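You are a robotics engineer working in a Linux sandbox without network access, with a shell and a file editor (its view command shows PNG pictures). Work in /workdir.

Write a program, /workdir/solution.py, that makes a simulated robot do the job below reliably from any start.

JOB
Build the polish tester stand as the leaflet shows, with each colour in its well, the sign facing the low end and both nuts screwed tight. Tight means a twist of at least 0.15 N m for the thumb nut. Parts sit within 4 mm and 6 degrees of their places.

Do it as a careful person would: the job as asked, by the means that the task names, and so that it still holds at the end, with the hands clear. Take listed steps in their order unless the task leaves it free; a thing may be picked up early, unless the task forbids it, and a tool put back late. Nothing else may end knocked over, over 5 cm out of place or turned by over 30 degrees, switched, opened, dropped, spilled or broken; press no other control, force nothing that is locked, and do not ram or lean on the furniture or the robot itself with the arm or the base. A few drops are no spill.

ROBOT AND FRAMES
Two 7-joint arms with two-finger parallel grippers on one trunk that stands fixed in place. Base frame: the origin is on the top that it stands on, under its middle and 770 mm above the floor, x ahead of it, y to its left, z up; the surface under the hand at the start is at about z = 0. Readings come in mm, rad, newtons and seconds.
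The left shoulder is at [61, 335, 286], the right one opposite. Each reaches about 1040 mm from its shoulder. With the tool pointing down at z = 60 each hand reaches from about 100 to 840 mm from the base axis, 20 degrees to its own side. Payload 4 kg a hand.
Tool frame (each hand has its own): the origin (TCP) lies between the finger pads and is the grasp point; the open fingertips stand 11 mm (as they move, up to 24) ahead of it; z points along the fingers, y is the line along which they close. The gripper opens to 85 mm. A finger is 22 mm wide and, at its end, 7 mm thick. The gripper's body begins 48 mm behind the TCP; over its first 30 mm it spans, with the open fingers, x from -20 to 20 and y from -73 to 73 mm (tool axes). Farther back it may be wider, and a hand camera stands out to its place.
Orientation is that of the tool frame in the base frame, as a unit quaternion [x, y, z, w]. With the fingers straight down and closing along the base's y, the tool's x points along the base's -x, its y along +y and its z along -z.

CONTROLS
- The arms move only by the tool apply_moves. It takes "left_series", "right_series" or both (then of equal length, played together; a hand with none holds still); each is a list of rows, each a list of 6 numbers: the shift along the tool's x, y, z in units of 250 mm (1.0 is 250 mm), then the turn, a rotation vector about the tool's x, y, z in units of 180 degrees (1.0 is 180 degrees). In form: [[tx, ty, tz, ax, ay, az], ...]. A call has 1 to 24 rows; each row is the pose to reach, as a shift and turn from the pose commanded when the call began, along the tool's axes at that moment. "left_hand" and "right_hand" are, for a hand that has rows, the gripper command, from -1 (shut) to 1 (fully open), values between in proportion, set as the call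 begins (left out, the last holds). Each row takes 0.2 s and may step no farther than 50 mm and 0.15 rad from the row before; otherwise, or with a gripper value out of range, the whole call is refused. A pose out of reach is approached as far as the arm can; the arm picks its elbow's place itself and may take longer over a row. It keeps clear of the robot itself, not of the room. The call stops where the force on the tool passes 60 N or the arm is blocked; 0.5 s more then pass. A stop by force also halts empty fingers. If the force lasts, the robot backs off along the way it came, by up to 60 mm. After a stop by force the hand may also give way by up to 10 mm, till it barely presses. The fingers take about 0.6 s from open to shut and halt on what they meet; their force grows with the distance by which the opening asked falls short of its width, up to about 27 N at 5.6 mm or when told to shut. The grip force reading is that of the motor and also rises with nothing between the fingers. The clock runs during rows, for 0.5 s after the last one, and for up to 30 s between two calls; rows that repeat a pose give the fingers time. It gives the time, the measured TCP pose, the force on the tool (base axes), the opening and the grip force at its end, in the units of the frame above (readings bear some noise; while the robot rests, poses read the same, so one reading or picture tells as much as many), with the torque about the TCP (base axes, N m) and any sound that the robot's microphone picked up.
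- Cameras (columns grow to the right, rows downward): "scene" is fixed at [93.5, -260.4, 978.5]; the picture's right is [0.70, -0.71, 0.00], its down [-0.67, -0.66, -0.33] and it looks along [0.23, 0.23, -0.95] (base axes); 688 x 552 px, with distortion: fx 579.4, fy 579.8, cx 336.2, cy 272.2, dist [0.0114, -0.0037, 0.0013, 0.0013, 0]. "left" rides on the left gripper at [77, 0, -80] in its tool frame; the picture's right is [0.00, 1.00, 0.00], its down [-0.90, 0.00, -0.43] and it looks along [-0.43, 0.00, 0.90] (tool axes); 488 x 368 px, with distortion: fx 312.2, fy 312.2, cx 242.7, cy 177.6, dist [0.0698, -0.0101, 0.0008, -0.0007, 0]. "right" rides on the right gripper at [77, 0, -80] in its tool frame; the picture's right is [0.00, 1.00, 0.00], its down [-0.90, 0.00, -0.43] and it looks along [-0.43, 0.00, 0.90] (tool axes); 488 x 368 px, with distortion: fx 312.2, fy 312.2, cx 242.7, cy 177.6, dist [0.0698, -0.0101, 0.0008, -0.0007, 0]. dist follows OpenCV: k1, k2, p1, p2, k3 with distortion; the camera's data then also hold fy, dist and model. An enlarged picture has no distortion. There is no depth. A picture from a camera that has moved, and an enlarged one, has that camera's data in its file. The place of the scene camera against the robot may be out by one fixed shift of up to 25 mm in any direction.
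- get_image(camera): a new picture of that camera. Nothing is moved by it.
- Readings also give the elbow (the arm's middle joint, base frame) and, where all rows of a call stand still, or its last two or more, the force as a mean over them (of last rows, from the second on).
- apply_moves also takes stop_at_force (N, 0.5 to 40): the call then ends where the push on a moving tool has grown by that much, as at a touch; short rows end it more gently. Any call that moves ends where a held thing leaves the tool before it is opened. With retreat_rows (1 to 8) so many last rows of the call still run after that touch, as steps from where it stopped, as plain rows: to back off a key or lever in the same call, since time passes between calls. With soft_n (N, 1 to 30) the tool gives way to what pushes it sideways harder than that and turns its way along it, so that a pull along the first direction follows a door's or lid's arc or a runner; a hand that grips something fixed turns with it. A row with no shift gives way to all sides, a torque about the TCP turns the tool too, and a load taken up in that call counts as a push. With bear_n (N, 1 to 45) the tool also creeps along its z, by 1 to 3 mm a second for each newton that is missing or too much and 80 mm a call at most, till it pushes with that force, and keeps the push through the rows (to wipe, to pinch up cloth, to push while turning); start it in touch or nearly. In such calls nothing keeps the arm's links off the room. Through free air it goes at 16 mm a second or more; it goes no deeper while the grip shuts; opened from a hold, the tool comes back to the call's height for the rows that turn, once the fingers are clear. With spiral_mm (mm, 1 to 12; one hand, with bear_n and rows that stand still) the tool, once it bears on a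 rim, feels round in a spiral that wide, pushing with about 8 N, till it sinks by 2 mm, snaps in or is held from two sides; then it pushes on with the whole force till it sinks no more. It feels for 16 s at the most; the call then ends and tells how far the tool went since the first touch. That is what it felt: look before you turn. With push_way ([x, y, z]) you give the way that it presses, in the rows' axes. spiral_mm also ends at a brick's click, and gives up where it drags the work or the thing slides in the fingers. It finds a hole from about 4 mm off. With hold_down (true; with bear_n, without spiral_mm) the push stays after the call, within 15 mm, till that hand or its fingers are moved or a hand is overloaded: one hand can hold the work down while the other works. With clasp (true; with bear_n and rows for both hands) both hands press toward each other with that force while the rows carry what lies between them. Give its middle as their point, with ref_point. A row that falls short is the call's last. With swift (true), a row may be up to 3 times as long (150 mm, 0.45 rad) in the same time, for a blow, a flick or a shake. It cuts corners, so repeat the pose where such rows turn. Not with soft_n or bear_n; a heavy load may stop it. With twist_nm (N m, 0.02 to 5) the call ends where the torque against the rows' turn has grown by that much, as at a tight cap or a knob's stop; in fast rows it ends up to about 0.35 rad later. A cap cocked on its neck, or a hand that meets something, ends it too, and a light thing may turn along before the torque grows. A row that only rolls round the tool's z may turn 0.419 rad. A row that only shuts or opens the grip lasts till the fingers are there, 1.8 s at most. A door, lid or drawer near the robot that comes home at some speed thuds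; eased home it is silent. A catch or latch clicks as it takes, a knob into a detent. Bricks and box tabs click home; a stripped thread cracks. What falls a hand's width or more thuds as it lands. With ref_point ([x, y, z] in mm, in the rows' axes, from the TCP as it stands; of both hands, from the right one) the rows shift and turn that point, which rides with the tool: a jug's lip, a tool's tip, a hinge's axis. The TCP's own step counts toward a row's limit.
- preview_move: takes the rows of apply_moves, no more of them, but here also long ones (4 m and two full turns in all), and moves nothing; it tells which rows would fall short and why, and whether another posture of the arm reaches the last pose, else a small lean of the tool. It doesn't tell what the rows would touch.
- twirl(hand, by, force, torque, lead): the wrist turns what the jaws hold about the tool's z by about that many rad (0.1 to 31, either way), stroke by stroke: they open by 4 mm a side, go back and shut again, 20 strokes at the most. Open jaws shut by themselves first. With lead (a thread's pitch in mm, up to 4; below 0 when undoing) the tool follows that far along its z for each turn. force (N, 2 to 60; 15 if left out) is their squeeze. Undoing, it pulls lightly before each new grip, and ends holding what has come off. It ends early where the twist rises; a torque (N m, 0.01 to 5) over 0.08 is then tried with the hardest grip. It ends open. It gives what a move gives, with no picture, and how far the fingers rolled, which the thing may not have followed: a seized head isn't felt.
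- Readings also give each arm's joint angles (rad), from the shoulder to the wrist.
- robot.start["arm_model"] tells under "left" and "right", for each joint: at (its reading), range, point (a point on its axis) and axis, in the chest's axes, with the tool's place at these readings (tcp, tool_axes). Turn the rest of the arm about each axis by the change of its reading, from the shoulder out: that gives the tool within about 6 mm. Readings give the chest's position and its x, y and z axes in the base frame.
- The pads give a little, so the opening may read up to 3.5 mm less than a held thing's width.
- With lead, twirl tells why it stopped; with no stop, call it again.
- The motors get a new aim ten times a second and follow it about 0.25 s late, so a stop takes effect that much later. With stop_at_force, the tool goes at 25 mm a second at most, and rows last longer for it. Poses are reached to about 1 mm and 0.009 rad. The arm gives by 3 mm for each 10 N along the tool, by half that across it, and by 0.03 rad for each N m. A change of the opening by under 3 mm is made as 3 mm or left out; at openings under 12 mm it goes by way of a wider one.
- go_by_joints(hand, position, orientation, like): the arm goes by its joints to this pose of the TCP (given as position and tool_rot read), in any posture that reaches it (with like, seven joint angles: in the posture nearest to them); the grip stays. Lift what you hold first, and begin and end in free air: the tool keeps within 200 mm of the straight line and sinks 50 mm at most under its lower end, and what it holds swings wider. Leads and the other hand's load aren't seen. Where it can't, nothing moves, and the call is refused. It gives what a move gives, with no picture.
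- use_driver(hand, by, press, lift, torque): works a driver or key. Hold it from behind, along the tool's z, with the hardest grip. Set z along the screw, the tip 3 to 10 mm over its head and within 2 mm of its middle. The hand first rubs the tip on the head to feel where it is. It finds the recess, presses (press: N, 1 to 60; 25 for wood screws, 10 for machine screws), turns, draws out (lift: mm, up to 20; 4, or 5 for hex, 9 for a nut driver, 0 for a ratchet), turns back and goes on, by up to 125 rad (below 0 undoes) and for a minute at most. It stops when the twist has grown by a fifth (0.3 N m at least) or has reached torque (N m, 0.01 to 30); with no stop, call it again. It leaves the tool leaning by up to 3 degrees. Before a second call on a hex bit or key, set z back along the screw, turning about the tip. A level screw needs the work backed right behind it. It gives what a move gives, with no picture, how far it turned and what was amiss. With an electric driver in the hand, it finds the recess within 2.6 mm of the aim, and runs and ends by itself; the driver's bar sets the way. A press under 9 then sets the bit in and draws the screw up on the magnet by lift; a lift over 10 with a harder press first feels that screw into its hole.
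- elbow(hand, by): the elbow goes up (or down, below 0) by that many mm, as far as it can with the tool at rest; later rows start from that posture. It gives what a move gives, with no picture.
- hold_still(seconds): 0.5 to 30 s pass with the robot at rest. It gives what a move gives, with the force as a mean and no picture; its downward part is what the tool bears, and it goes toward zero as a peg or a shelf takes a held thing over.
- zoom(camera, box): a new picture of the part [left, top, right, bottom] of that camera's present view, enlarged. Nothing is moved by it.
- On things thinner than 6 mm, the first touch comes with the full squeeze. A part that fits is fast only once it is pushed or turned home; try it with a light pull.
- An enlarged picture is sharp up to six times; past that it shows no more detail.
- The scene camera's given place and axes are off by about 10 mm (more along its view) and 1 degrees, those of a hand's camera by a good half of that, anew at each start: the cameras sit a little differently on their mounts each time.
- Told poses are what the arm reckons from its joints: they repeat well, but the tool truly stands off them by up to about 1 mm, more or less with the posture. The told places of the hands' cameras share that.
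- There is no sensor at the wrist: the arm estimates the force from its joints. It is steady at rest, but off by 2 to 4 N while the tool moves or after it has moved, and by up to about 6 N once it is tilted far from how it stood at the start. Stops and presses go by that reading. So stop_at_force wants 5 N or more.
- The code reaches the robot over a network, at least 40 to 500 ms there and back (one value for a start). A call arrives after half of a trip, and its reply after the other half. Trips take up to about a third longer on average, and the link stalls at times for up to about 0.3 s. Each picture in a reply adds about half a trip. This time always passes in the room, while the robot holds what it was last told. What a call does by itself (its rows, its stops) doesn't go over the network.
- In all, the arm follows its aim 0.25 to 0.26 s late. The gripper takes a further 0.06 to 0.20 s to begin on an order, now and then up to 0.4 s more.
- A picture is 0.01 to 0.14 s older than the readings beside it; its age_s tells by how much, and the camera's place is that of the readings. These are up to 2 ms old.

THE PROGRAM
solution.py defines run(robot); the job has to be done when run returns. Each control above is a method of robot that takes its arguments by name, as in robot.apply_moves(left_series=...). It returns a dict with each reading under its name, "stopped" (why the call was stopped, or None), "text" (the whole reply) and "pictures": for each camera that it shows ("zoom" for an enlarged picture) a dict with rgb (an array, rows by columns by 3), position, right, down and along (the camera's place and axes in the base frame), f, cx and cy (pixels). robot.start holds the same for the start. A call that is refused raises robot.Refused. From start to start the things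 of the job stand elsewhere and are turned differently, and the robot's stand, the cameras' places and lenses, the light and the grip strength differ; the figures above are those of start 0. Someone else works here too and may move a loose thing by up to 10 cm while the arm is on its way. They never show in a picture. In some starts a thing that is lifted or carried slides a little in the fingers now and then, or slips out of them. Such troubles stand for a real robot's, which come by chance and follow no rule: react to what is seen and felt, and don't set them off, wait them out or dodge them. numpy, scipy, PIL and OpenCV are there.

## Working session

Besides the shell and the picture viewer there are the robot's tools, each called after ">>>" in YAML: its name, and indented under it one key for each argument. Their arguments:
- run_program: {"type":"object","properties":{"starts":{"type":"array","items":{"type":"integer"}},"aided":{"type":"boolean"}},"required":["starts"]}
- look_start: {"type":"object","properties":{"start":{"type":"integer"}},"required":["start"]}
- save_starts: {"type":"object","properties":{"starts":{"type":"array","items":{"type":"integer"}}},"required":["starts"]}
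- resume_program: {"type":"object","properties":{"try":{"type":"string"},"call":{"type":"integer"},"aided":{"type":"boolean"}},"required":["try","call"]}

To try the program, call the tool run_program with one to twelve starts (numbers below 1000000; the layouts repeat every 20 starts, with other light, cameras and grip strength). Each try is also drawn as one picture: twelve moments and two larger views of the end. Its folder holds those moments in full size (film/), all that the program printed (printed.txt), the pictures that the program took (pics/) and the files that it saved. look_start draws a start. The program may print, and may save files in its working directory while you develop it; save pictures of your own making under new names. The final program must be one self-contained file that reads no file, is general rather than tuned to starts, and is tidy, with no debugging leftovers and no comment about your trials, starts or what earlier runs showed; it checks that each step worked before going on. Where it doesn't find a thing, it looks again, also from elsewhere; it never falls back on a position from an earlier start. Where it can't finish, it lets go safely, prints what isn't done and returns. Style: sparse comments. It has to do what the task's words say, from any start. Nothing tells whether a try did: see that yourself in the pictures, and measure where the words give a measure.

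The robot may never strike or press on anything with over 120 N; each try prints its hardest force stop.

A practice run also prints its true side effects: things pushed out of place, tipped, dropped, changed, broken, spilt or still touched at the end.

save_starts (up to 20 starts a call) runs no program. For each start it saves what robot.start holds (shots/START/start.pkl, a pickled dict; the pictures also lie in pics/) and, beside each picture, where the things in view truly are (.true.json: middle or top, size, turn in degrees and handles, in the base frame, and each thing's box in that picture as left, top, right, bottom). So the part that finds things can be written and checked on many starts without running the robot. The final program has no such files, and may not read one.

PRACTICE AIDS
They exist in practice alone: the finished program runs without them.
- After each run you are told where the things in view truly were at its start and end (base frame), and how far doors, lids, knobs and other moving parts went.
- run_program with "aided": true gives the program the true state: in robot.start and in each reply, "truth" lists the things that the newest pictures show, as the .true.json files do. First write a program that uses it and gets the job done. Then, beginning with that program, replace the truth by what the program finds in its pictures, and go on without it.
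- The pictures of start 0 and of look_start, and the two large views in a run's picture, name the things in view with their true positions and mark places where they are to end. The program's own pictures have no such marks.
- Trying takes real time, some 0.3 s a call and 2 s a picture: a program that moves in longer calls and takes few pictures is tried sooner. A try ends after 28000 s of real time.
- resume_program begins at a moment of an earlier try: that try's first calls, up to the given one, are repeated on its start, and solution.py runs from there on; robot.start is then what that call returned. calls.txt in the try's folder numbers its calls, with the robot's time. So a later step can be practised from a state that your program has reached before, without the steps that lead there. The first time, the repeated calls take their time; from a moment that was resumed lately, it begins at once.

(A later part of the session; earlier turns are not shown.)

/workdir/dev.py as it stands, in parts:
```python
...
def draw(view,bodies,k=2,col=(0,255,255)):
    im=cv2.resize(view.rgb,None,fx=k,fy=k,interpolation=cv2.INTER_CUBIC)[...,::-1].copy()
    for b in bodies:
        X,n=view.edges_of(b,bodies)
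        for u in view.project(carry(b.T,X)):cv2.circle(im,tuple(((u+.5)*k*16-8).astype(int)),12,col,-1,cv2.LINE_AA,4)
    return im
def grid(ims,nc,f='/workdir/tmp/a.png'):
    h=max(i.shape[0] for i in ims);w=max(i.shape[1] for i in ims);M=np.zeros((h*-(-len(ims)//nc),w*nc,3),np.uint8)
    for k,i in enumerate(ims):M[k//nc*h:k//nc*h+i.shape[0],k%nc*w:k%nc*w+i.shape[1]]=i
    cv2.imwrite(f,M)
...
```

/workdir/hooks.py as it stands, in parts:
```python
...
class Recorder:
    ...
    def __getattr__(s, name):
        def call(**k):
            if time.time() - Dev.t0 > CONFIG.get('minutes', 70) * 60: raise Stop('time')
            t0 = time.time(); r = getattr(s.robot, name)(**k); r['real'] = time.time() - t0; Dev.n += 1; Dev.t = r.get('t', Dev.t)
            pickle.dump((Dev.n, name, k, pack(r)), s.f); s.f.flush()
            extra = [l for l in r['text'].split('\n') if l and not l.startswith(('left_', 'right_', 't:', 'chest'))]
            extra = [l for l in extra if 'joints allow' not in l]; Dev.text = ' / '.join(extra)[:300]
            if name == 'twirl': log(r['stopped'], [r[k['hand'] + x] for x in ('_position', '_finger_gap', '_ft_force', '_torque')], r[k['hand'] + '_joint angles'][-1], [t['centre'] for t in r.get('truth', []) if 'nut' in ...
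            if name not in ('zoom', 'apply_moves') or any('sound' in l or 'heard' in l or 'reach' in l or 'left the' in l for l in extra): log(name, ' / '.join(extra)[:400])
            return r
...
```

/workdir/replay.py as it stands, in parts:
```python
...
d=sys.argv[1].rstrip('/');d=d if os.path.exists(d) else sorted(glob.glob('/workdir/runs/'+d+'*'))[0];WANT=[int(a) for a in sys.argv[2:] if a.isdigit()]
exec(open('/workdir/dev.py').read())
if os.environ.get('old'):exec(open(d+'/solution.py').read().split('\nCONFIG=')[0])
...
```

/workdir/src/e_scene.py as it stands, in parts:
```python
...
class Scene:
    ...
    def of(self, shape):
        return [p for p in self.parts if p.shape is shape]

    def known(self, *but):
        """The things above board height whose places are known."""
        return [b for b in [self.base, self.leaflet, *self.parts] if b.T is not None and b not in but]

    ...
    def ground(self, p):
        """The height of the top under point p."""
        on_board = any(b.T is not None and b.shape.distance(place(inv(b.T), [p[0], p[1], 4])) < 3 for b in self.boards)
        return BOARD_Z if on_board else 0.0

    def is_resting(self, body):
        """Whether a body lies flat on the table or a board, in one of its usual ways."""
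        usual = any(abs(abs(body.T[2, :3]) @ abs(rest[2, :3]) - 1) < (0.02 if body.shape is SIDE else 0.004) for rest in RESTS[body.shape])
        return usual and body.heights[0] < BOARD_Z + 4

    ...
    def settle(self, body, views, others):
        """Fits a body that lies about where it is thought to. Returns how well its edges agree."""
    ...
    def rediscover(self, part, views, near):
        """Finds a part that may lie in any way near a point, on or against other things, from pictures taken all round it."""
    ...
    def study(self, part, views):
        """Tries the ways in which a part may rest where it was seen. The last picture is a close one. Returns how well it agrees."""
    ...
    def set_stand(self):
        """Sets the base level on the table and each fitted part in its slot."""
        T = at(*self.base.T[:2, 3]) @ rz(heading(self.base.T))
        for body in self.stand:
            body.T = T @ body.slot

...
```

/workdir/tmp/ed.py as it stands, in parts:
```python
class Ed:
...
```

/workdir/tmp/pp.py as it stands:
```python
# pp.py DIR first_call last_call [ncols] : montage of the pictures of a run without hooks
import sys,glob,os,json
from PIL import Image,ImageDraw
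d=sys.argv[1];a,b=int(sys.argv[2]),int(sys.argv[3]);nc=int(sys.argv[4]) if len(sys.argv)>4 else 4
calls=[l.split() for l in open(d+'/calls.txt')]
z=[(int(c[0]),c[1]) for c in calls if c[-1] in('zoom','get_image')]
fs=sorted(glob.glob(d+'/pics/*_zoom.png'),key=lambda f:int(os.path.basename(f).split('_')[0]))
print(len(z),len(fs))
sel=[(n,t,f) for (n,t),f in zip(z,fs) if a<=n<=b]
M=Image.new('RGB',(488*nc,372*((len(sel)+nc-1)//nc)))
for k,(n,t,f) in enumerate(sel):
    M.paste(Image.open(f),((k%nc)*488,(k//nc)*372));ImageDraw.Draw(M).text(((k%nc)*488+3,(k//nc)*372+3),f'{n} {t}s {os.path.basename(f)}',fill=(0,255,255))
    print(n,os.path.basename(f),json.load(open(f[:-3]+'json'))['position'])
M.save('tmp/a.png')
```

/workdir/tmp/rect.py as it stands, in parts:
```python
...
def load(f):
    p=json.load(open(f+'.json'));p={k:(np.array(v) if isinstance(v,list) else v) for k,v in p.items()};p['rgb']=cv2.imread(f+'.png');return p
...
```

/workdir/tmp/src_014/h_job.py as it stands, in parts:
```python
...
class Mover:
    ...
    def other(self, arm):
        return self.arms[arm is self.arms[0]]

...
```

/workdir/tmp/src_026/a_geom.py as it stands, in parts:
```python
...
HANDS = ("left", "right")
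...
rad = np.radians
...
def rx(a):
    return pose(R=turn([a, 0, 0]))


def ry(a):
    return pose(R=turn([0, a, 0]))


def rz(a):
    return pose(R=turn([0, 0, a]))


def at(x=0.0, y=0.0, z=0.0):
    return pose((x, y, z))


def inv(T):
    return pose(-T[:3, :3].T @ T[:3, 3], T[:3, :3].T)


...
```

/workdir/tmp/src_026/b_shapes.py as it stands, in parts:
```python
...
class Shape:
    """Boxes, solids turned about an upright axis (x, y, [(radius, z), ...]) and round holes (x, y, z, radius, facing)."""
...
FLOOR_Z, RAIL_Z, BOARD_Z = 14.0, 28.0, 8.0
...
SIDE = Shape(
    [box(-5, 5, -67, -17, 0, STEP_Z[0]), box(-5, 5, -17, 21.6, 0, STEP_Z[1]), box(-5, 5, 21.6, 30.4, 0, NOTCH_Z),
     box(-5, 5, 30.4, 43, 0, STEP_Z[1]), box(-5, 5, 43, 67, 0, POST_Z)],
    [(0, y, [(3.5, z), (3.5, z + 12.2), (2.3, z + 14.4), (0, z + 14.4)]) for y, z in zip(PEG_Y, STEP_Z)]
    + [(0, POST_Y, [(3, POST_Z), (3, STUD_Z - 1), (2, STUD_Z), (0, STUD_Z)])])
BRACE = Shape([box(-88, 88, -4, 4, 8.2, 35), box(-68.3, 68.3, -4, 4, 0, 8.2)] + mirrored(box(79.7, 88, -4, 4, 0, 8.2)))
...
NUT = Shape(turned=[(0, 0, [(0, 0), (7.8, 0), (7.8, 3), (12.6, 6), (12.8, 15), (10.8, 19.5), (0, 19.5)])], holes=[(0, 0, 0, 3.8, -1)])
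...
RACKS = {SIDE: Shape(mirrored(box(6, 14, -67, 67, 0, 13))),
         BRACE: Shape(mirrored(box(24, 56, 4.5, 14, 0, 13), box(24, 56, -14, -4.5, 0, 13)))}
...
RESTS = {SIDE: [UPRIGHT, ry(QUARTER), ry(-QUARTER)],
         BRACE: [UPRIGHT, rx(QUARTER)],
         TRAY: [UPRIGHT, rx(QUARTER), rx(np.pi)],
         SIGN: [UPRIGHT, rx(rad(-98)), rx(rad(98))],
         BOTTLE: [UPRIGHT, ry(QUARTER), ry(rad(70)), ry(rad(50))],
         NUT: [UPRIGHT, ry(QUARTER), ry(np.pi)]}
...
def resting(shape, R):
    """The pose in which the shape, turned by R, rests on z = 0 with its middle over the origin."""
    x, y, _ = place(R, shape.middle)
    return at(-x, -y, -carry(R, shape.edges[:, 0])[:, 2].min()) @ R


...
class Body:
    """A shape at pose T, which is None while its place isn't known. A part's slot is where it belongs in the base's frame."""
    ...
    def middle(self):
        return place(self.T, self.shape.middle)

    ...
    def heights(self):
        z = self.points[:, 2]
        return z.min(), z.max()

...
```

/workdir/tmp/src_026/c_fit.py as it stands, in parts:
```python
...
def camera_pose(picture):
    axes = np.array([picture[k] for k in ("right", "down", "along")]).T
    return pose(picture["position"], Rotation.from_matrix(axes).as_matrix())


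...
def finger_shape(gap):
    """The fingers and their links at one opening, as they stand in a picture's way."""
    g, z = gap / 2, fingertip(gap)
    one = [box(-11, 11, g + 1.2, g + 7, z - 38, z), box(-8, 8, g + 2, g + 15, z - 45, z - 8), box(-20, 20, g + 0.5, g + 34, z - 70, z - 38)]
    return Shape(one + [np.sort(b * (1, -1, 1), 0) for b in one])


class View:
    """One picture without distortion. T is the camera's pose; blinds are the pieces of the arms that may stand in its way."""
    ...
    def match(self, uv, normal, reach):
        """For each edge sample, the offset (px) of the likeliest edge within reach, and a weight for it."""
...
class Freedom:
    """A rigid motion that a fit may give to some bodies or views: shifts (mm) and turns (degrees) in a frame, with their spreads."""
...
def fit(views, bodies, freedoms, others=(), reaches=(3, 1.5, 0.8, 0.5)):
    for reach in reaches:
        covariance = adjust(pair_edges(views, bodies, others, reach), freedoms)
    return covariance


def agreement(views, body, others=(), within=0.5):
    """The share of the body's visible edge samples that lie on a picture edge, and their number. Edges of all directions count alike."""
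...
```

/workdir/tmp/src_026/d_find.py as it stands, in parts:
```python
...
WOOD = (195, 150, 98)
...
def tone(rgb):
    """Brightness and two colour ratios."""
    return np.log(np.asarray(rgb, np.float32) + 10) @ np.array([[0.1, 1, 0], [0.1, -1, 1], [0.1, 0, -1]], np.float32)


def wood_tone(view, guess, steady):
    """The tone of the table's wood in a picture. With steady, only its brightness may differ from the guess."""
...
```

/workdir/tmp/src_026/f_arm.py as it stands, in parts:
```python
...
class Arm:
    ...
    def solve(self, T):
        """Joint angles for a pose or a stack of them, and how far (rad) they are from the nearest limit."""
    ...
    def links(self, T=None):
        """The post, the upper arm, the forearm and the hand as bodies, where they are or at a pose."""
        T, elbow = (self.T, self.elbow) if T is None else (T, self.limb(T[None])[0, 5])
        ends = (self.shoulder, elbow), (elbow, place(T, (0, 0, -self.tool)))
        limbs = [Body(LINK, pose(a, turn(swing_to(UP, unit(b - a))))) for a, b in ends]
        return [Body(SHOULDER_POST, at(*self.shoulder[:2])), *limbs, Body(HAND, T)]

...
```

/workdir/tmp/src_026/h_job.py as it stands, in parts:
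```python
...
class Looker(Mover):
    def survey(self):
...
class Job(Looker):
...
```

```bash
cd /workdir && cat dev.py | head -60; cat tmp/two.sh; nproc
```

```text
import glob,pickle,sys,time,json,os
for _f in sorted(glob.glob('/workdir/src/*.py')):exec(compile(open(_f).read(),_f,'exec'))
np.set_printoptions(precision=2,suppress=True,linewidth=170)
NOM=pose([77,0,-80],Rotation.from_matrix(np.array([[0,1,0],[-.9028,0,-.43],[-.43,0,.9028]]).T).as_matrix())
SHAPES={'base':BASE,'side':SIDE,'brace':BRACE,'tray':TRAY,'sign':SIGN,'polish tester':BOTTLE,'nut':NUT}
def truth_bodies(truth):
    L={(t['name'],tuple(t['centre'])):t for l in truth if l for t in l};out=[]
    for t in L.values():
        for k,S in SHAPES.items():
            if k in t['name'] and 'board' not in t['name']:
                if any(b.name==t['name'] and np.linalg.norm(b.middle-t['centre'])<20 for b in out):continue
                tilt=t['tilt'];T=at(*t['centre'])@rz(rad(t['yaw']))
                if tilt:
                    T=T@rx(rad(-tilt if S is SIGN or (S is BOTTLE and t['yaw']<0 and t['centre'][0]>400) or (S is BOTTLE and t['yaw']>0 and t['centre'][0]<400) else tilt))
                b=Body(S,T@at(*-S.middle));b.name=t['name'];b.tilt=tilt;out.append(b)
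    return out
def survey_data():
    D={}
    for f in sorted(glob.glob('/workdir/runs/00[67]_start*/data.pkl')):
        s=int(f.split('start')[1].split('/')[0])
        if s not in(21,33):D[s]=pickle.load(open(f,'rb'))
    return D
def mkview(p,mount=np.eye(4)):
    p=dict(p)
    if p.get('dist') is not None:
        K=np.array([[p['f'],0,p['cx']],[0,p.get('fy',p['f']),p['cy']],[0,0,1]]);p['rgb']=cv2.undistort(p['rgb'],K,np.array(p['dist'],float))
    v=View(p,mount,[Body(finger_shape(85),camera_pose(p)@inv(NOM))]);v.hand=p['hand'];return v
def draw(view,bodies,k=2,col=(0,255,255)):
    im=cv2.resize(view.rgb,None,fx=k,fy=k,interpolation=cv2.INTER_CUBIC)[...,::-1].copy()
    for b in bodies:
        X,n=view.edges_of(b,bodies)
        for u in view.project(carry(b.T,X)):cv2.circle(im,tuple(((u+.5)*k*16-8).astype(int)),12,col,-1,cv2.LINE_AA,4)
    return im
def grid(ims,nc,f='/workdir/tmp/a.png'):
    h=max(i.shape[0] for i in ims);w=max(i.shape[1] for i in ims);M=np.zeros((h*-(-len(ims)//nc),w*nc,3),np.uint8)
    for k,i in enumerate(ims):M[k//nc*h:k//nc*h+i.shape[0],k%nc*w:k%nc*w+i.shape[1]]=i
    cv2.imwrite(f,M)
def face_residuals(items,sym=(0,),reach=1.2,free=(10,2)):
    """items: (views, body). joint LS for face offsets with each body's pose free."""
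    keys={};rows=[]
    for n,(views,body) in enumerate(items):
        for view in views:
            E=body.shape.outline(place(inv(body.T),view.T[:3,3]))
            for _,_,X,normal,target,weight,scale in pair_edges([view],[body],getattr(body,'others',[]),reach):
                idx=np.abs(X[:,None]-E[None,:,0]).sum(-1).argmin(1);P=carry(body.T,X);Q=(P-view.T[:3,3])@view.T[:3,:3]
                miss=np.sum((target-view.project(P))*normal,1)
                pull=(view.f/Q[:,2:]*np.c_[normal,-np.sum(normal*Q[:,:2],1)/Q[:,2]])@view.T[:3,:3].T@body.T[:3,:3]
                for i,e in enumerate(E[idx]):
                    ks=[]
                    if np.abs(e[1]).max()>.9999 and np.abs(e[2]).max()>.9999 and np.abs(e[3]).max()>.9999 and (e[2]!=e[3]).any():
                        for u in e[2:]:
                            a=np.abs(u).argmax();sg=np.sign(X[i,a]) if a in sym else 1
                            ks.append((('xyz'[a],round(X[i,a]*sg,2)),pull[i,a]*sg))
                    else:
                        cs=[c[:2] for c,_ in body.shape.turned]+[h[:2] for h in body.shape.holes]
                        if not cs:continue
                        c=min(cs,key=lambda c:np.hypot(*(X[i,:2]-c)));d=np.r_[X[i,:2]-c,0];r=np.linalg.norm(d);flank=(e[2]==e[3]).all()
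                        tag=(round(r,1),round(X[i,2],1)) if not flank else ('flank',round(r))
                        ks.append((('r',)+tag,pull[i]@d/r))
                        if not flank:ks.append((('h',)+tag,pull[i,2]))
#!/bin/bash
# two.sh script : runs both halves
(OMP_NUM_THREADS=1 python3 $1 '02*' 0 > tmp/o0.txt & OMP_NUM_THREADS=1 python3 $1 '02*' 1 > tmp/o1.txt; wait); cat tmp/o0.txt tmp/o1.txt | sed 's/np.int64//g'
2
```

```bash
cd /workdir && cat > tmp/off.py <<'E'
# offline scene + views for runs without hooks
exec(open('/workdir/dev.py').read())
from PIL import Image
class R0:
    Refused=Exception
    def __init__(s,n):s.start=pickle.load(open(f'/workdir/shots/{n}/start.pkl','rb'))
class Off:
    def __init__(s,d):
        s.d=d;n=int(d.split('start')[1]);s.job=Job(R0(n))
        calls=[l.split() for l in open(d+'/calls.txt')]
        z=[int(c[0]) for c in calls if c[-1]=='zoom']
        s.files=dict(zip(z,sorted(glob.glob(d+'/pics/*_zoom.png'),key=lambda f:int(os.path.basename(f).split('_')[0]))))
        s.z=z;cache=f'/workdir/tmp/off_{n}.pkl';job=s.job
        if not os.path.exists(cache):
            it=iter(z)
            job.behold=lambda arm,*a,**k:s.view(next(it),arm,85)
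            job.survey();sc=job.scene
            pickle.dump(([(a.mount,a.wood) for a in job.arms],[b.T for b in [sc.base,sc.leaflet,*sc.boards,*sc.parts]],[(r.shape is RACKS[SIDE],r.T) for r in sc.racks],sc.bare),open(cache,'wb'))
        A,B,K,bare=pickle.load(open(cache,'rb'));sc=job.scene
        for a,(m,w) in zip(job.arms,A):a.mount,a.wood=m,w
        for b,T in zip([sc.base,sc.leaflet,*sc.boards,*sc.parts],B):b.T=T
        sc.racks=[Body(RACKS[SIDE if k else BRACE],T) for k,T in K];sc.bare=bare
    def pic(s,n):
        f=s.files[n];return dict(json.load(open(f[:-3]+'json')),rgb=np.array(Image.open(f).convert('RGB')))
    def view(s,n,arm=None,gap=85):
        p=s.pic(n)
        if isinstance(arm,str):arm=s.job.arms['lr'.index(arm)]
        if arm is None:
            def miss(a):
                v=View(p,np.eye(4),[]);w=wood_tone(v,a.wood,False)
                return np.linalg.norm((w-a.wood)[1:])+(a.solve(camera_pose(p)@inv(a.camera))[1]<-0.1)
            arm=min(s.job.arms,key=miss)
        T=camera_pose(p)@inv(arm.camera)
        v=View(p,arm.mount,[Body(finger_shape(round(gap)),T)]+arm.links(T)[:2]+arm.other.links(arm.other.T)[:1])
        v.arm,v.tool=arm,T;v.wood=wood_tone(v,tone(WOOD) if arm.wood is None else arm.wood,arm.wood is not None)
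        if arm.wood is None:arm.wood=v.wood
        return v
    def built(s,k):
        sc=s.job.scene;sc.stand=[sc.base]+sc.order[:k];sc.set_stand()
E
cat > tmp/t80.py <<'E'
exec(open('/workdir/tmp/off.py').read())
for n in sys.argv[1:]:
    o=Off(f'/workdir/runs/026_start{n}');sc=o.job.scene
    print(n,sc.base.middle,[p.middle for p in sc.of(NUT) if p.T is not None],[a.mount[:3,3] for a in o.job.arms])
E
(OMP_NUM_THREADS=1 python3 tmp/t80.py 190 182 195 199 & OMP_NUM_THREADS=1 python3 tmp/t80.py 196 193 198; wait)
```

```text
190 [268.79  40.38  13.99] [array([ 212.8 , -362.24,   17.68]), array([ 216.07, -178.14,   17.67])] [array([-2.69, -2.72, -7.92]), array([ 1.83, -0.41, -5.48])]
182 [317.04  45.24  14.  ] [array([ 220.37, -334.81,   17.7 ]), array([ 225.  , -286.79,   17.73])] [array([ -2.17,  -1.92, -11.72]), array([-0.06,  7.72, 10.81])]
195 [ 282.94 -133.01   14.  ] [array([ 142.84, -420.  ,   17.65]), array([ 140.89, -484.08,   17.63])] [array([ 0.79,  2.76, -2.25]), array([-1.98,  0.6 , 14.01])]
199 [ 285.69 -119.33   14.06] [array([ 178.67, -500.02,   17.92]), array([ 220.37, -341.01,   17.71])] [array([-2.32, -2.09, -3.47]), array([-3.41,  5.35,  3.67])]
196 [344.41  95.51  14.02] [array([ 268.9 , -285.24,   17.63]), array([ 290.25, -238.14,   17.64])] [array([-5.14, -0.08,  8.88]), array([1.59, 3.08, 5.63])]
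193 [312.25  47.86  13.98] [array([ 279.93, -231.63,   17.75]), array([ 287.85, -343.64,    9.77])] [array([ 0.47,  0.41, -2.55]), array([ 4.04,  3.26, -5.81])]
198 [ 380.98 -144.73   14.  ] [array([ 268.46, -483.34,   17.65]), array([ 268.31, -423.44,   17.59])] [array([-1.98,  3.12,  5.72]), array([1.06, 3.04, 5.77])]
```

```bash
cd /workdir && cat > tmp/t81.py <<'E'
exec(open('/workdir/tmp/off.py').read())
cases=[(190,(334,336,338,340),344,346,(330,-240),12),(182,(386,388,390,392),394,397,(230,-290),12),(196,(522,524,526,528),530,532,(290,-200),13),(196,(612,614,617,619),621,623,(366,6),13)]
ims=[]
for n,circ,far,close,near,k in cases:
    o=Off(f'/workdir/runs/026_start{n}');o.built(k);sc=o.job.scene;nut=sc.order[k];nut.T=None
    close=min(o.z,key=lambda c:abs(c-close))
    V=[o.view(c) for c in circ];print(n,[v.arm.hand for v in V])
    arm=max(o.job.arms,key=lambda a:sum(v.arm is a for v in V));V=[o.view(c,arm) for c in circ]
    sc.rediscover(nut,V,np.r_[near,30]);print('  redisc',nut.middle,nut.T[:3,2],sc.is_resting(nut))
    F=o.view(far,gap=40);C=o.view(close,F.arm,gap=39.5)
    print('  settle',F.arm.hand,sc.settle(nut,[F],sc.known(nut,sc.leaflet)),nut.middle,nut.T[:3,2],sc.is_resting(nut))
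    print('  study',sc.study(nut,[F,C]),nut.middle,nut.T[:3,2])
    ims.append(draw(C,[nut],1.3))
grid(ims,2)
E
python3 tmp/t81.py
```

```text
190 ['right', 'right', 'right', 'right']
  redisc [ 361.01 -178.57   16.55] [-0.05  0.22  0.97] False
  settle left 0.400703181154618 [ 361.22 -187.15   16.64] [-0.    0.2   0.98] False
  study 0.2185552104837169 [ 361.91 -187.12   16.67] [0.   0.22 0.98]
182 ['right', 'right', 'right', 'right']
  redisc [ 276.79 -272.18   20.07] [ 0.53 -0.01  0.85] False
  settle right 0.4527965407587926 [ 279.59 -273.71   19.81] [ 0.51 -0.08  0.86] False
  study 0.4422769125705079 [ 279.25 -273.69   20.04] [ 0.51 -0.09  0.86]
196 ['right', 'right', 'left', 'right']
  redisc [ 283.54 -135.12   16.42] [-0.06  0.19  0.98] False
  settle left 0.385571153669935 [ 290.05 -140.45   16.66] [-0.06  0.2   0.98] False
  study 0.25345053200912815 [ 290.13 -140.46   16.83] [-0.06  0.21  0.98]
196 ['right', 'right', 'right', 'right']Traceback (most recent call last):
  File "/workdir/tmp/t81.py", line 9, in <module>
    sc.rediscover(nut,V,np.r_[near,30]);print('  redisc',nut.middle,nut.T[:3,2],sc.is_resting(nut))
                                                         ^^^^^^^^^^
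  File "/workdir/src/b_shapes.py", line 194, in middle
    return place(self.T, self.shape.middle)
  File "/workdir/src/a_geom.py", line 67, in place
    return T[:3, :3] @ np.asarray(p, float) + T[:3, 3]
           ~^^^^^^^^
TypeError: 'NoneType' object is not subscriptable
```

View /workdir/tmp/a.png

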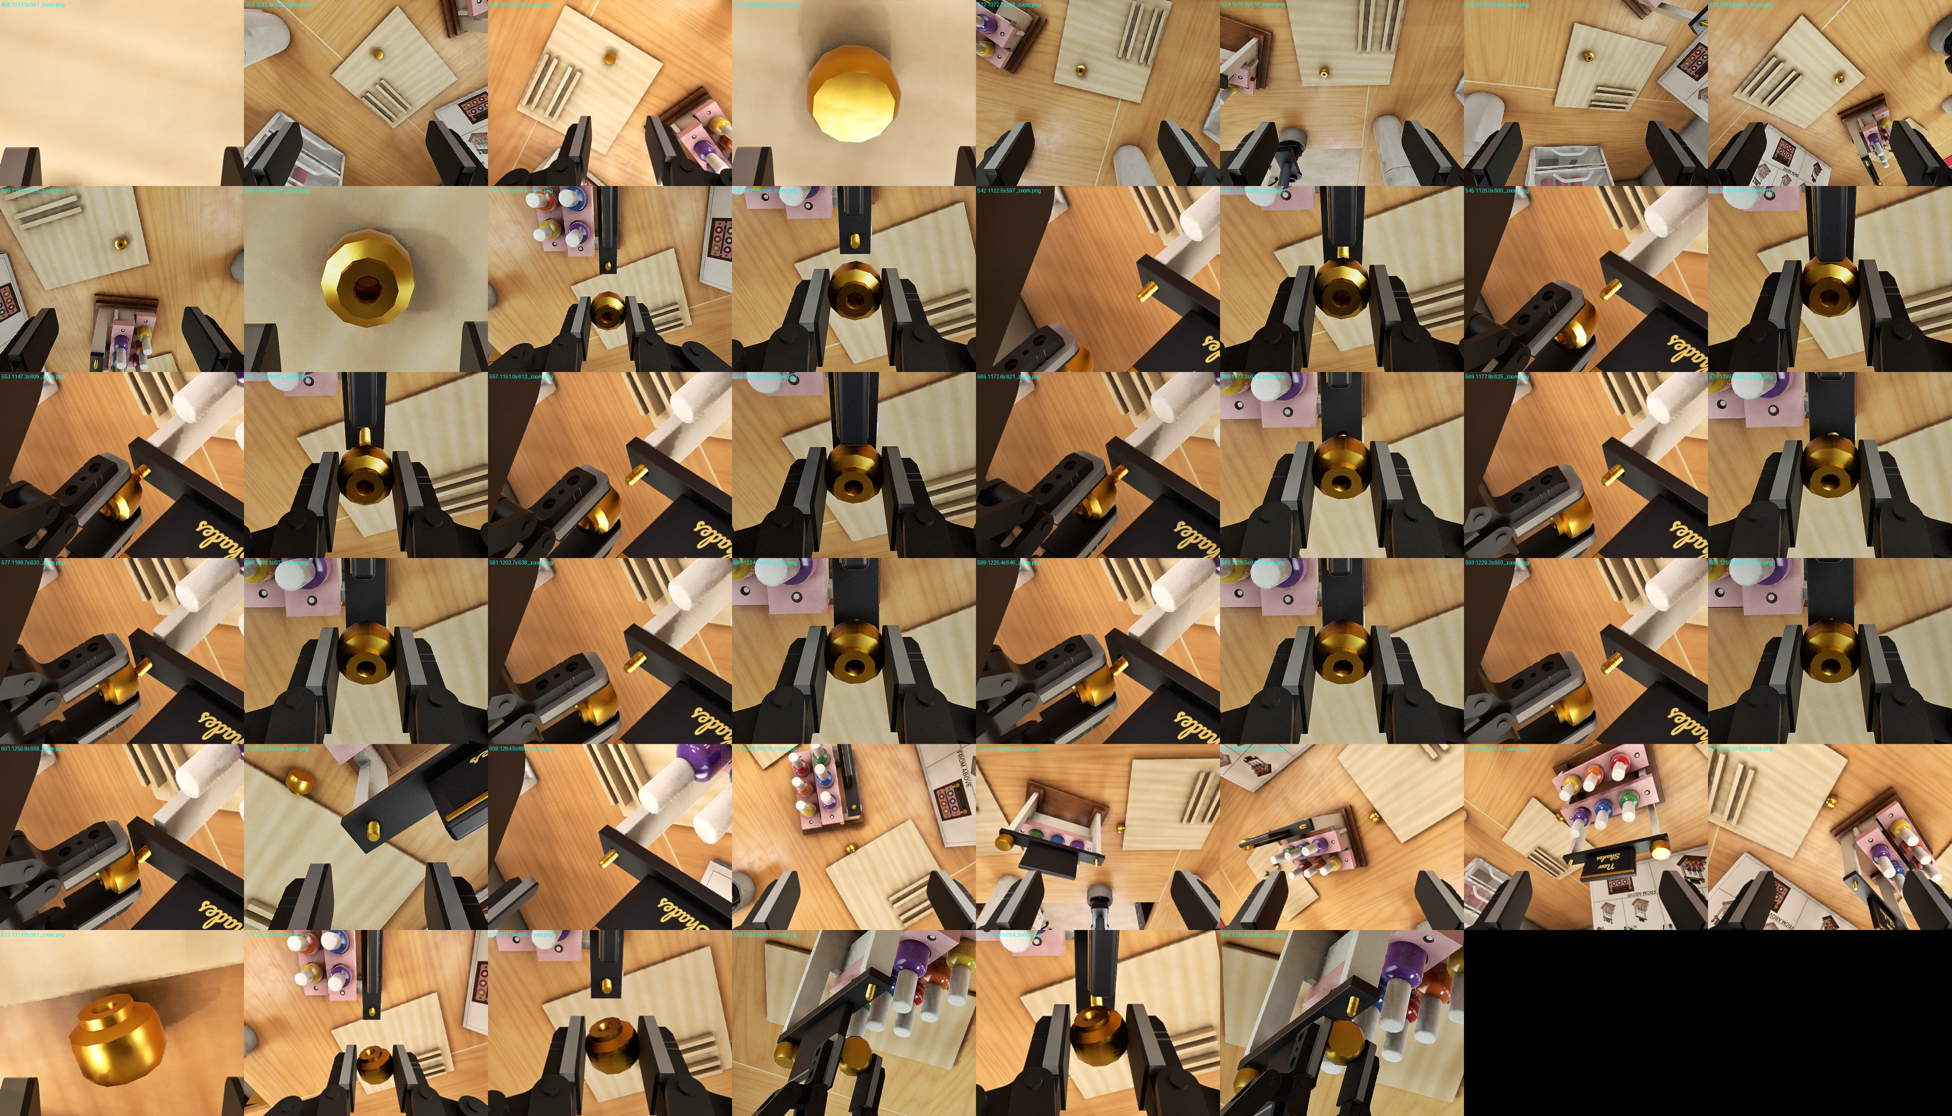

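```bash
cd /workdir && grep -h -B1 -A1 "study" runs/025_start160/log.txt | tail -12; for d in runs/0*; do [ -f $d/rec.pkl ] && [ -f $d/states.pkl ] && echo -n "$(basename $d):$(awk '/=====/{p=$0} /\] study/{if(p~/nut/)n++} END{print n+0}' $d/log.txt) "; done; du -sh runs | tail -1; df -h /workdir | tail -1
```

```text
--
[368 614s] park right [ 331.7 -440.5  391.3] ()
[371 623s] study 0.72 (0.8 -0.2 -0.4 | 1.0 1.7 0.0) [ 398.6 -180.9   19.4] 0.13
[373 626s] feel False to go 0.9 F [-1.2  1.3 -1. ]  q3 -0.06
--
[399 690s] park right [ 331.4 -440.7  390.1] ()
[401 695s] study 0.83 (-1.4 0.1 -0.6 | 1.1 0.1 1.1) [ 201.3 -320.6   17.1] 1.00
[403 699s] feel False to go 0.3 F [-0.5 -1.5 -1.3]  q3 -0.19
--
[504 901s] plan nut left w25 (0.0 0.0 30.0 | 180.0 -0.0 0.0) tilts [1. 0.] True
[507 909s] study 0.74 (-0.3 -0.3 -0.3 | -0.2 0.6 0.0) [ 209.4 -217.9   17.3] 1.00
[509 913s] feel False to go 0.6 F [ 1.3 -0.1 -2.9]  q3 -0.05
008_start0:0 008_start10:0 008_start7:0 008_start8:0 009_start0:0 009_start10:0 009_start7:0 009_start8:0 011_start0:5 011_start12:0 011_start2:0 011_start8:0 012_start41:0 012_start42:2 012_start46:4 014_start53:4 014_start59:3 014_start60:1 014_start65:2 015_start61:0 015_start62:0 015_start64:0 015_start67:0 016_start66:4 016_start77:5 016_start79:3 016_start80:6 020_start103:4 020_start104:3 020_start105:3 020_start113:5 021_start100:0 021_start115:4 021_start117:5 021_start118:4 022_start120:3 022_start125:2 022_start128:0 022_start129:4 022_start131:4 022_start134:4 022_start136:3 022_start139:3 023_start128:0 024_start141:7 024_start142:2 024_start146:0 024_start147:2 024_start148:2 024_start150:3 024_start152:2 024_start159:3 025_start160:5 025_start163:4 025_start164:4 025_start165:2 025_start166:4 025_start168:2 025_start169:4 025_start177:5 6.7G	runs
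/dev/vda        252G  8.3G   73G  11% /
```

```bash
cd /workdir && cat > tmp/t82.py <<'E'
# dataset of nut close-ups -> tmp/nuts.pkl
exec(open('/workdir/tmp/off.py').read())
import re
def items(f):
    f=open(f,'rb')
    while True:
        try:yield pickle.load(f)
        except EOFError:return
D=[]
for d in sorted(glob.glob('/workdir/runs/02[0-5]*')+glob.glob('/workdir/runs/01[46]*')):
    if not os.path.exists(d+'/states.pkl'):continue
    want={};held={};part=''
    for l in open(d+'/log.txt'):
        m=re.match(r'\[(\d+) \d+s\] (.*)',l)
        if not m:continue
        n,t=int(m[1]),m[2]
        if t.startswith('plan'):part=t.split()[1]
        if t.startswith('study') and part=='nut':
            g=re.match(r'study (\S+) \(.*\) \[(.*)\] (\S+)',t);want[n]=(float(g[1]),np.array(g[2].split(),float),float(g[3]))
        if t.startswith('load') and part=='nut':held[n]=t
    if not want:continue
    sts=list(items(d+'/states.pkl'));it=items(d+'/rec.pkl');start=next(it)[0];zs=[]
    for n,name,k,r in it:
        if name!='zoom':continue
        st=[s for s in sts if s['n']<=n]
        if not st:continue
        st=st[-1];h=HANDS.index(k['camera']);p=dict(r['pictures']['zoom']);p['rgb']=cv2.imdecode(p['rgb'],1)
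        rec=dict(p=p,mount=st['arms'][h]['mount'],tool=camera_pose(p)@inv(st['arms'][h]['camera']),gap=float(r.get(k['camera']+'_finger_gap',40)),n=n,h=h,wide=k['box']==[0,0,488,368])
        if n in want:
            far=[z for z in zs if z['wide']][-1]
            D.append(dict(name=os.path.basename(d)+':%d'%n,far=far,close=rec,log=want[n],B=[b[0] for b in st['B']],stand=st['stand']))
        zs.append(rec)
print(len(D));pickle.dump(D,open('/workdir/tmp/nuts.pkl','wb'))
print(sorted((round(x['log'][2],2),x['log'][0]) for x in D if x['log'][2]<0.99))
print(np.percentile([x['log'][0] for x in D if x['log'][2]>0.99],[0,5,25,50,75,100]))
E
python3 tmp/t82.py; python3 - <<'E'
import pickle
D=pickle.load(open('/workdir/tmp/nuts.pkl','rb'));print([x['close']['gap'] for x in D[:5]])
E
```

```text
155
[(-1.0, 0.45), (-1.0, 0.65), (-1.0, 0.68), (-1.0, 0.71), (-1.0, 0.71), (-1.0, 0.72), (-1.0, 0.73), (-1.0, 0.76), (-1.0, 0.77), (-1.0, 0.79), (-1.0, 0.8), (-1.0, 0.8), (-1.0, 0.8), (-1.0, 0.8), (-1.0, 0.8), (-1.0, 0.8), (-1.0, 0.8), (-1.0, 0.82), (-1.0, 0.82), (-1.0, 0.82), (-1.0, 0.83), (-1.0, 0.84), (-1.0, 0.87), (-0.04, 0.05), (-0.02, 0.7), (-0.01, 0.74), (0.0, 0.7), (-0.0, 0.75), (-0.0, 0.82), (0.01, 0.01), (0.01, 0.84), (0.02, 0.49), (0.02, 0.51), (0.02, 0.84), (0.03, 0.43), (0.03, 0.9), (0.04, 0.83), (0.05, 0.4), (0.08, 0.72), (0.08, 0.74), (0.11, 0.86), (0.13, 0.72), (0.97, 0.63)]
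[0.01 0.72 0.8  0.82 0.85 0.93]
[40.0, 40.0, 40.0, 40.0, 40.0]
```

```bash
cd /workdir && python3 - <<'E'
exec(open('tmp/ed.py').read())
with Ed('src/e_scene.py') as r:
    r('''        if not self.is_resting(part):
            fit(views, [part], [Freedom([part], part.frame, 2, 2)], others, (2.5, 1.5, 0.8, 0.5))
            return agreement(views[-1:], part, others, 0.8)[0]
        poses = [part.T]
        if shape is NUT:
            poses += [at(*part.middle[:2]) @ rz(a) @ resting(NUT, rest) for rest in RESTS[NUT]
                      for a in (rad(np.arange(0, 360, 20)) if abs(rest[2, 2]) < 0.5 else [0])]
        trials = []
        for T in poses:
            trial = Body(shape, T)
            for level in (0, BOARD_Z):
                ray = part.middle - eye
                height = trial.middle[2] - trial.heights[0] + level
                shifted = Body(shape, at(*(eye + ray * (height - eye[2]) / ray[2] - trial.middle)) @ T)
                odd = level != self.ground(shifted.middle)
                trials.append((self.settle(shifted, views, others) * (0.85 if odd else 1), shifted))
        best = max(trials, key=lambda t: t[0])[1]
''','''        if shape is not NUT and not self.is_resting(part):
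            fit(views, [part], [Freedom([part], part.frame, 2, 2)], others, (2.5, 1.5, 0.8, 0.5))
            return agreement(views[-1:], part, others, 0.8)[0]
        trials = []
        for T in tipped(part, (0, 90, 180)) if shape is NUT else [part.T]:
            trial = Body(shape, T)
            for level in (0, BOARD_Z):
                ray = part.middle - eye
                height = trial.middle[2] - trial.heights[0] + level
                shifted = Body(shape, at(*(eye + ray * (height - eye[2]) / ray[2] - trial.middle)) @ T)
                odd = level != self.ground(shifted.middle)
                trials.append((self.settle(shifted, views, others) * (0.85 if odd else 1), shifted))
        if shape is NUT and max(t[0] for t in trials) < 0.6:
            trials += [(0.9 * self.settle(trial, views, others), trial) for T in tipped(part, range(0, 181, 18)) for trial in [Body(NUT, T)]]
        best = max(trials, key=lambda t: t[0])[1]
''')
    r('''class Scene:
''','''def tipped(part, tilts):
    """Poses of a round part about its middle, with its axis so many degrees off the upright, toward all sides."""
    return [part.frame @ rz(a) @ ry(tilt) @ at(*-part.shape.middle) for tilt in rad(tilts)
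            for a in np.linspace(0, 2 * np.pi, 1 + round(17 * np.sin(tilt)), endpoint=False)]


class Scene:
''')
E
cat > tmp/t83.py <<'E'
exec(open('/workdir/tmp/off.py').read())
D=pickle.load(open('/workdir/tmp/nuts.pkl','rb'));half=int(sys.argv[1]);out=[]
def vw(r):return View(r['p'],r['mount'],[Body(finger_shape(round(r['gap'])),r['tool'])])
for k,x in enumerate(D):
    if k%2!=half:continue
    if len(sys.argv)>2 and x['log'][2]>0.99 and x['log'][0]>0.7:continue
    sc=Scene();B=[sc.base,sc.leaflet,*sc.boards,*sc.parts]
    for b,T in zip(B,x['B']):b.T=T
    nut=min(sc.of(NUT),key=lambda n:1e9 if n.T is None else np.linalg.norm(n.middle-x['log'][1]))
    rng=np.random.default_rng(k);nut.T=at(*(x['log'][1]+rng.normal(size=3)*(2,2,1)))@rx(0.2)@at(*-NUT.middle)
    V=[vw(x['far']),vw(x['close'])];t=time.process_time();s=sc.study(nut,V);t=time.process_time()-t
    bad=abs(nut.T[2,2]-x['log'][2])>0.15 or s<0.6 or np.linalg.norm(nut.middle-x['log'][1])>1.5
    if bad or t>4:print(x['name'],'old %.2f up %.2f'%(x['log'][0],x['log'][2]),'new %.2f up %.2f'%(s,nut.T[2,2]),nut.middle-x['log'][1],'%.1fs'%t,flush=True)
    if bad:
        im=draw(V[1],[nut],1);cv2.putText(im,x['name'][4:]+' %.2f'%s,(5,18),0,.6,(0,0,255),2);out.append(im)
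pickle.dump(out,open(f'/workdir/tmp/ims{half}.pkl','wb'))
E
cat > tmp/both.sh <<'E'
#!/bin/bash
s=$1;shift
(OMP_NUM_THREADS=1 python3 $s 0 "$@" > tmp/o0.txt 2>&1 & OMP_NUM_THREADS=1 python3 $s 1 "$@" > tmp/o1.txt 2>&1; wait); cat tmp/o0.txt tmp/o1.txt
python3 -c "
exec(open('/workdir/dev.py').read())
I=sum((pickle.load(open(f'/workdir/tmp/ims{h}.pkl','rb')) for h in (0,1)),[])
os.path.exists('/workdir/tmp/a.png') and os.remove('/workdir/tmp/a.png')
I and grid(I,min(4,len(I)))"
E
chmod +x tmp/both.sh; time tmp/both.sh tmp/t83.py
```

```text
016_start80:521 old 0.01 up 1.00 new 0.01 up 1.00 [-0.66 -1.73 -7.9 ] 3.6s
020_start105:545 old 0.90 up 1.00 new 0.88 up 1.00 [0.08 0.01 0.4 ] 5.0s
020_start105:586 old 0.91 up 1.00 new 0.90 up 1.00 [-0.14 -0.05  0.06] 4.8s
020_start105:600 old 0.91 up 1.00 new 0.87 up 1.00 [ 0.01 -0.16  0.02] 5.1s
020_start105:673 old 0.43 up 0.03 new 0.63 up 0.28 [0.9  1.58 1.1 ] 3.4s
020_start105:688 old 0.68 up 1.00 new 0.87 up 0.01 [-0.07 -0.15  3.13] 0.9s
020_start105:711 old 0.40 up 0.05 new 0.45 up 0.02 [ 0.19 -0.71  0.24] 3.5s
024_start150:496 old 0.01 up 1.00 new 0.01 up 0.07 [0.29 1.64 2.9 ] 3.3s
025_start163:466 old 0.05 up -0.04 new 0.13 up -0.29 [-1.51  1.33 -3.84] 3.4s
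025_start177:475 old 0.45 up -1.00 new 0.73 up -1.00 [-0.19 -0.06  2.04] 4.1s
020_start104:398 old 0.49 up 0.02 new 0.79 up -1.00 [-0.55  2.67 -1.01] 1.0s
020_start105:578 old 0.90 up 1.00 new 0.90 up 1.00 [-0.01 -0.2   0.27] 4.9s
020_start105:593 old 0.92 up 1.00 new 0.90 up 1.00 [-0.09 -0.14  0.09] 4.9s
020_start105:608 old 0.93 up 1.00 new 0.89 up 1.00 [ 0.37  0.01 -0.17] 4.1s
020_start105:706 old 0.51 up 0.02 new 0.54 up -0.05 [-0.69 -1.21  0.43] 3.4s
022_start136:436 old 0.01 up 1.00 new 0.01 up 1.00 [-0.17  0.24 -0.02] 3.4s
022_start136:480 old 0.63 up 0.97 new 0.74 up -1.00 [ 0.4  -0.03  3.13] 0.8s
024_start141:507 old 0.01 up 0.01 new 0.02 up -0.04 [-1.28 -4.89 -0.01] 3.3s
real	1m57.723s
user	3m45.808s
sys	0m2.116s
```

View /workdir/tmp/a.png

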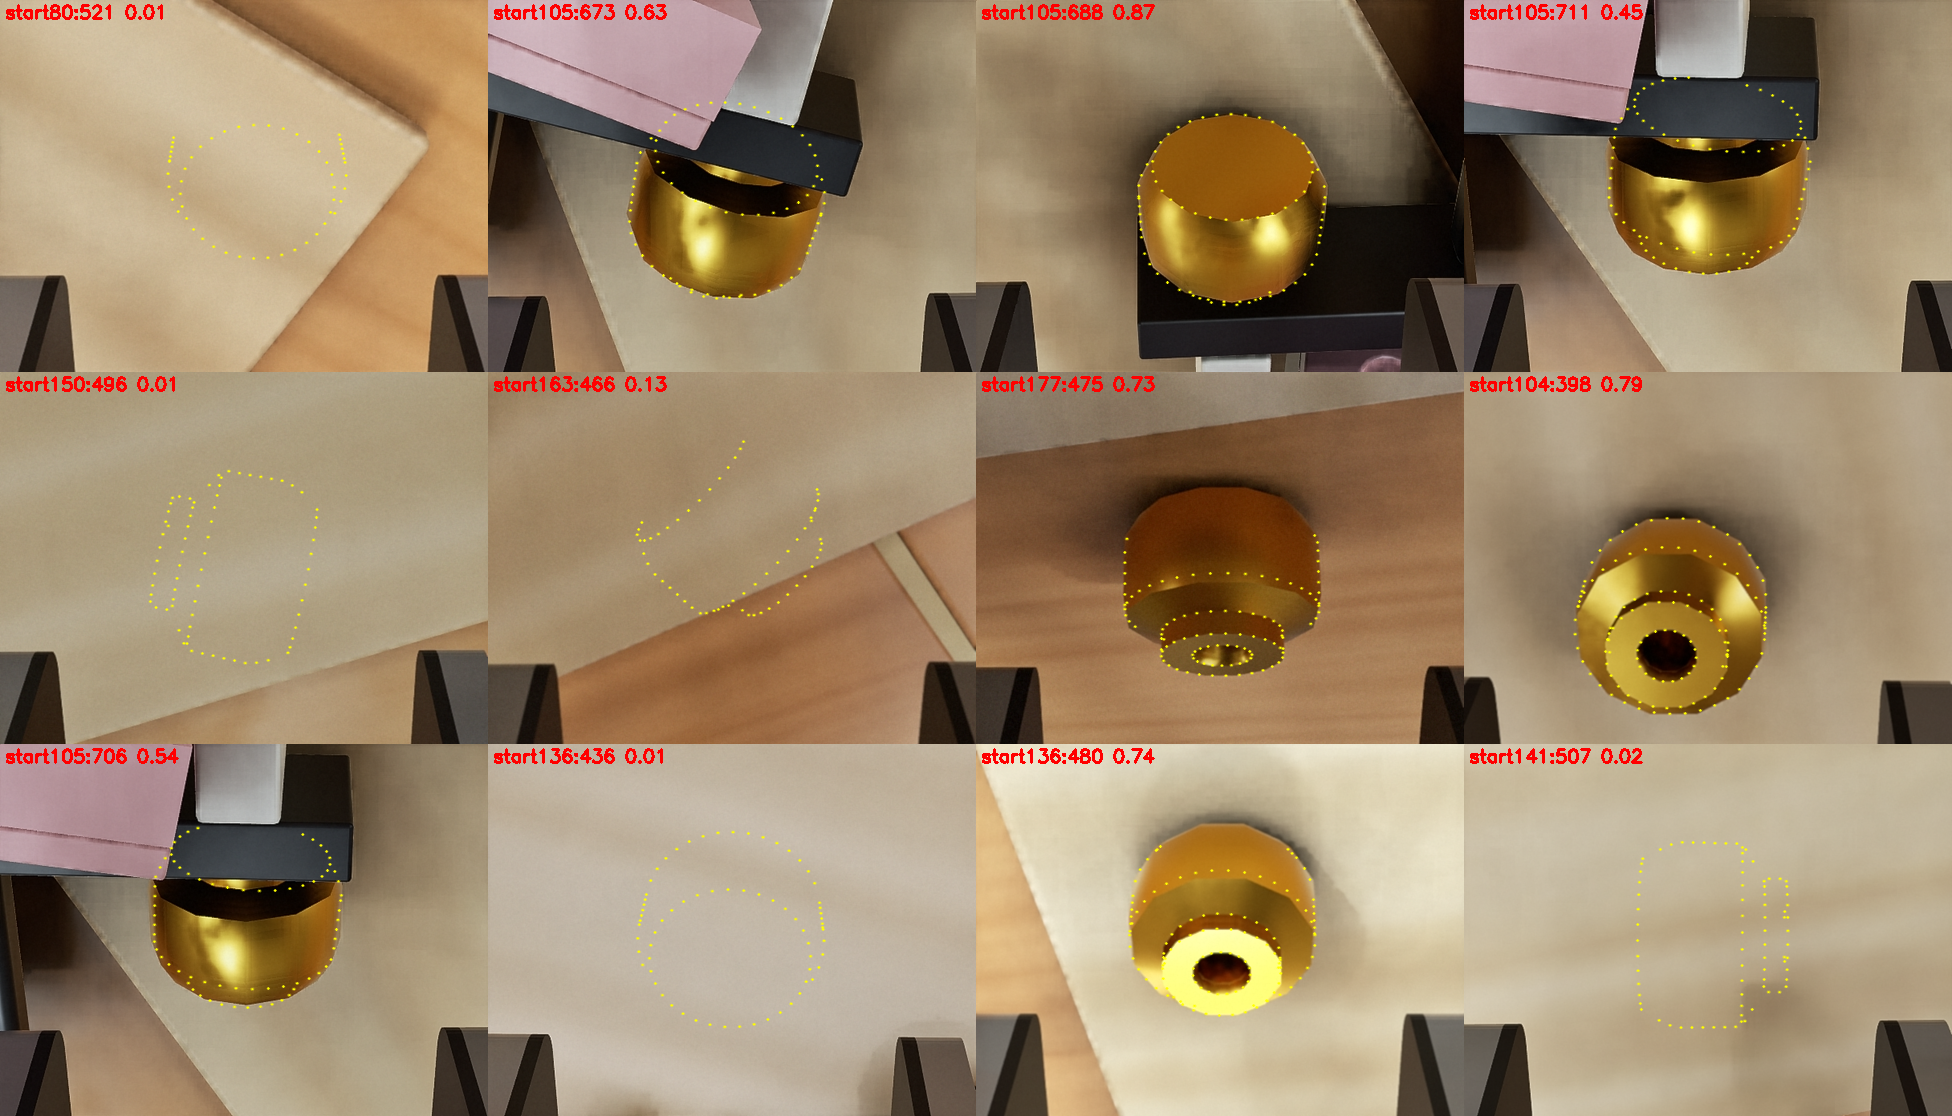

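```bash
cd /workdir && cat > tmp/t84.py <<'E'
exec(open('/workdir/tmp/off.py').read())
D=pickle.load(open('/workdir/tmp/nuts.pkl','rb'))
def vw(r):return View(r['p'],r['mount'],[Body(finger_shape(round(r['gap'])),r['tool'])])
S=[]
for k,x in enumerate(D):
    if x['log'][0]<0.6 or '105' in x['name'] or (x['log'][2]>0.99 and k%5):continue
    sc=Scene();B=[sc.base,sc.leaflet,*sc.boards,*sc.parts]
    for b,T in zip(B,x['B']):b.T=T
    nut=min(sc.of(NUT),key=lambda n:1e9 if n.T is None else np.linalg.norm(n.middle-x['log'][1]))
    nut.T=at(*x['log'][1])@at(*-NUT.middle);V=[vw(x['far']),vw(x['close'])];sc.study(nut,V);S.append((V[1],nut.T,round(nut.T[2,2])))
def score(p):
    a,b,c,d,e,f,g,h,i=p
    sh=Shape(turned=[(0,0,[(0,0),(a,0),(a,b),(c,d),(e,f),(g,h),(0,h)])],holes=[(0,0,0,i,-1)]);r={}
    for v,T,u in S:
        n=Body(sh,T);fit([v],[n],[Freedom([n],n.frame,(1,1,0.5),1)],(),(1,0.6,0.5));r.setdefault(u,[]).append(agreement([v],n,(),0.3)[0])
    return np.array([np.mean(r[u]) for u in (-1,0,1)])
p=np.array([7.8,3,12.6,6,12.8,15,10.8,19.5,3.8]);best=score(p);print(best)
for st in (0.6,0.3,0.15):
    for k in range(9):
        for s in (st,-st):
            while True:
                q=p.copy();q[k]+=s;v=score(q)
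                if v.sum()>best.sum()+0.002:p,best=q,v
                else:break
    print(p,best,flush=True)
E
time python3 tmp/t84.py
```

```text
[0.73 0.76 0.77]
[ 7.8  3.  12.6  6.  12.8 15.  10.8 19.5  3.8] [0.73 0.76 0.77]
[ 7.8  3.  12.6  6.3 12.8 15.3 10.8 19.5  3.8] [0.73 0.76 0.78]
[ 7.8  3.  12.6  6.3 12.8 15.3 10.8 19.5  3.8] [0.73 0.76 0.78]
real	1m23.846s
user	2m25.639s
sys	0m0.899s
```

```bash
cd /workdir && cat > tmp/t81.py <<'E'
exec(open('/workdir/tmp/off.py').read())
cases=[(190,(334,336,338,340),344,346,(330,-240),12),(182,(386,388,390,392),394,397,(230,-290),12),(196,(522,524,526,528),530,532,(290,-200),13),(196,(612,614,617,619),621,623,(366,6),13)]
ims=[]
for n,circ,far,close,near,k in cases:
    o=Off(f'/workdir/runs/026_start{n}');o.built(k);sc=o.job.scene;nut=sc.order[k];nut.T=None
    close=min(o.z,key=lambda c:abs(c-close))
    for h in 'rl':
        sc.rediscover(nut,[o.view(c,h) for c in circ],np.r_[near,30])
        if nut.T is not None:break
    if nut.T is None:print('none');continue
    print(n,h,'  redisc',nut.middle,nut.T[:3,2],sc.is_resting(nut));T=nut.T;res=[]
    for h in 'rl':
        nut.T=T;F=o.view(far,h,gap=40);C=o.view(close,h,gap=39.5)
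        sc.settle(nut,[F],sc.known(nut,sc.leaflet));t=time.process_time()
        s=sc.study(nut,[F,C]);print('  study',h,s,nut.middle,nut.T[:3,2],time.process_time()-t);res.append((s,draw(C,[nut],1.3)))
    ims.append(max(res,key=lambda r:r[0])[1])
grid(ims,2)
E
python3 tmp/t81.py
```

```text
190 r   redisc [ 361.01 -178.57   16.55] [-0.05  0.22  0.97] False
  study r 0.753959566347212 [ 360.17 -178.83   17.72] [-0.01  0.01 -1.  ] 1.8369550920000002
  study l 0.24236716329809055 [ 365.33 -184.54   17.41] [ 0.04  0.03 -1.  ] 7.007957487999999
182 r   redisc [ 276.79 -272.18   20.07] [ 0.53 -0.01  0.85] False
  study r 0.7600533366057144 [ 278.03 -272.79   20.66] [-0.73 -0.08  0.68] 7.1867812839999985
  study l 0.2462535238109649 [ 277.53 -272.2    19.63] [-0.96 -0.27  0.01] 7.1537697420000015
196 r   redisc [ 283.54 -135.12   16.42] [-0.06  0.19  0.98] False
  study r 0.8214944749988422 [ 283.27 -134.74   17.7 ] [-0.01  0.01 -1.  ] 1.9124991540000025
  study l 0.29795590787828036 [ 294.75 -135.93   15.78] [ 0.05  0.03 -1.  ] 7.340968699000001
196 l   redisc [323.52 -59.86   8.89] [-0.14 -0.01  0.99] False
  study r 0.5471339080240192 [314.58 -51.57   9.86] [-0.11  0.99  0.07] 8.107311169000013
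  study l 0.42439541378736484 [320.98 -60.36  14.28] [-0.07  1.    0.  ] 8.108986966000003
```

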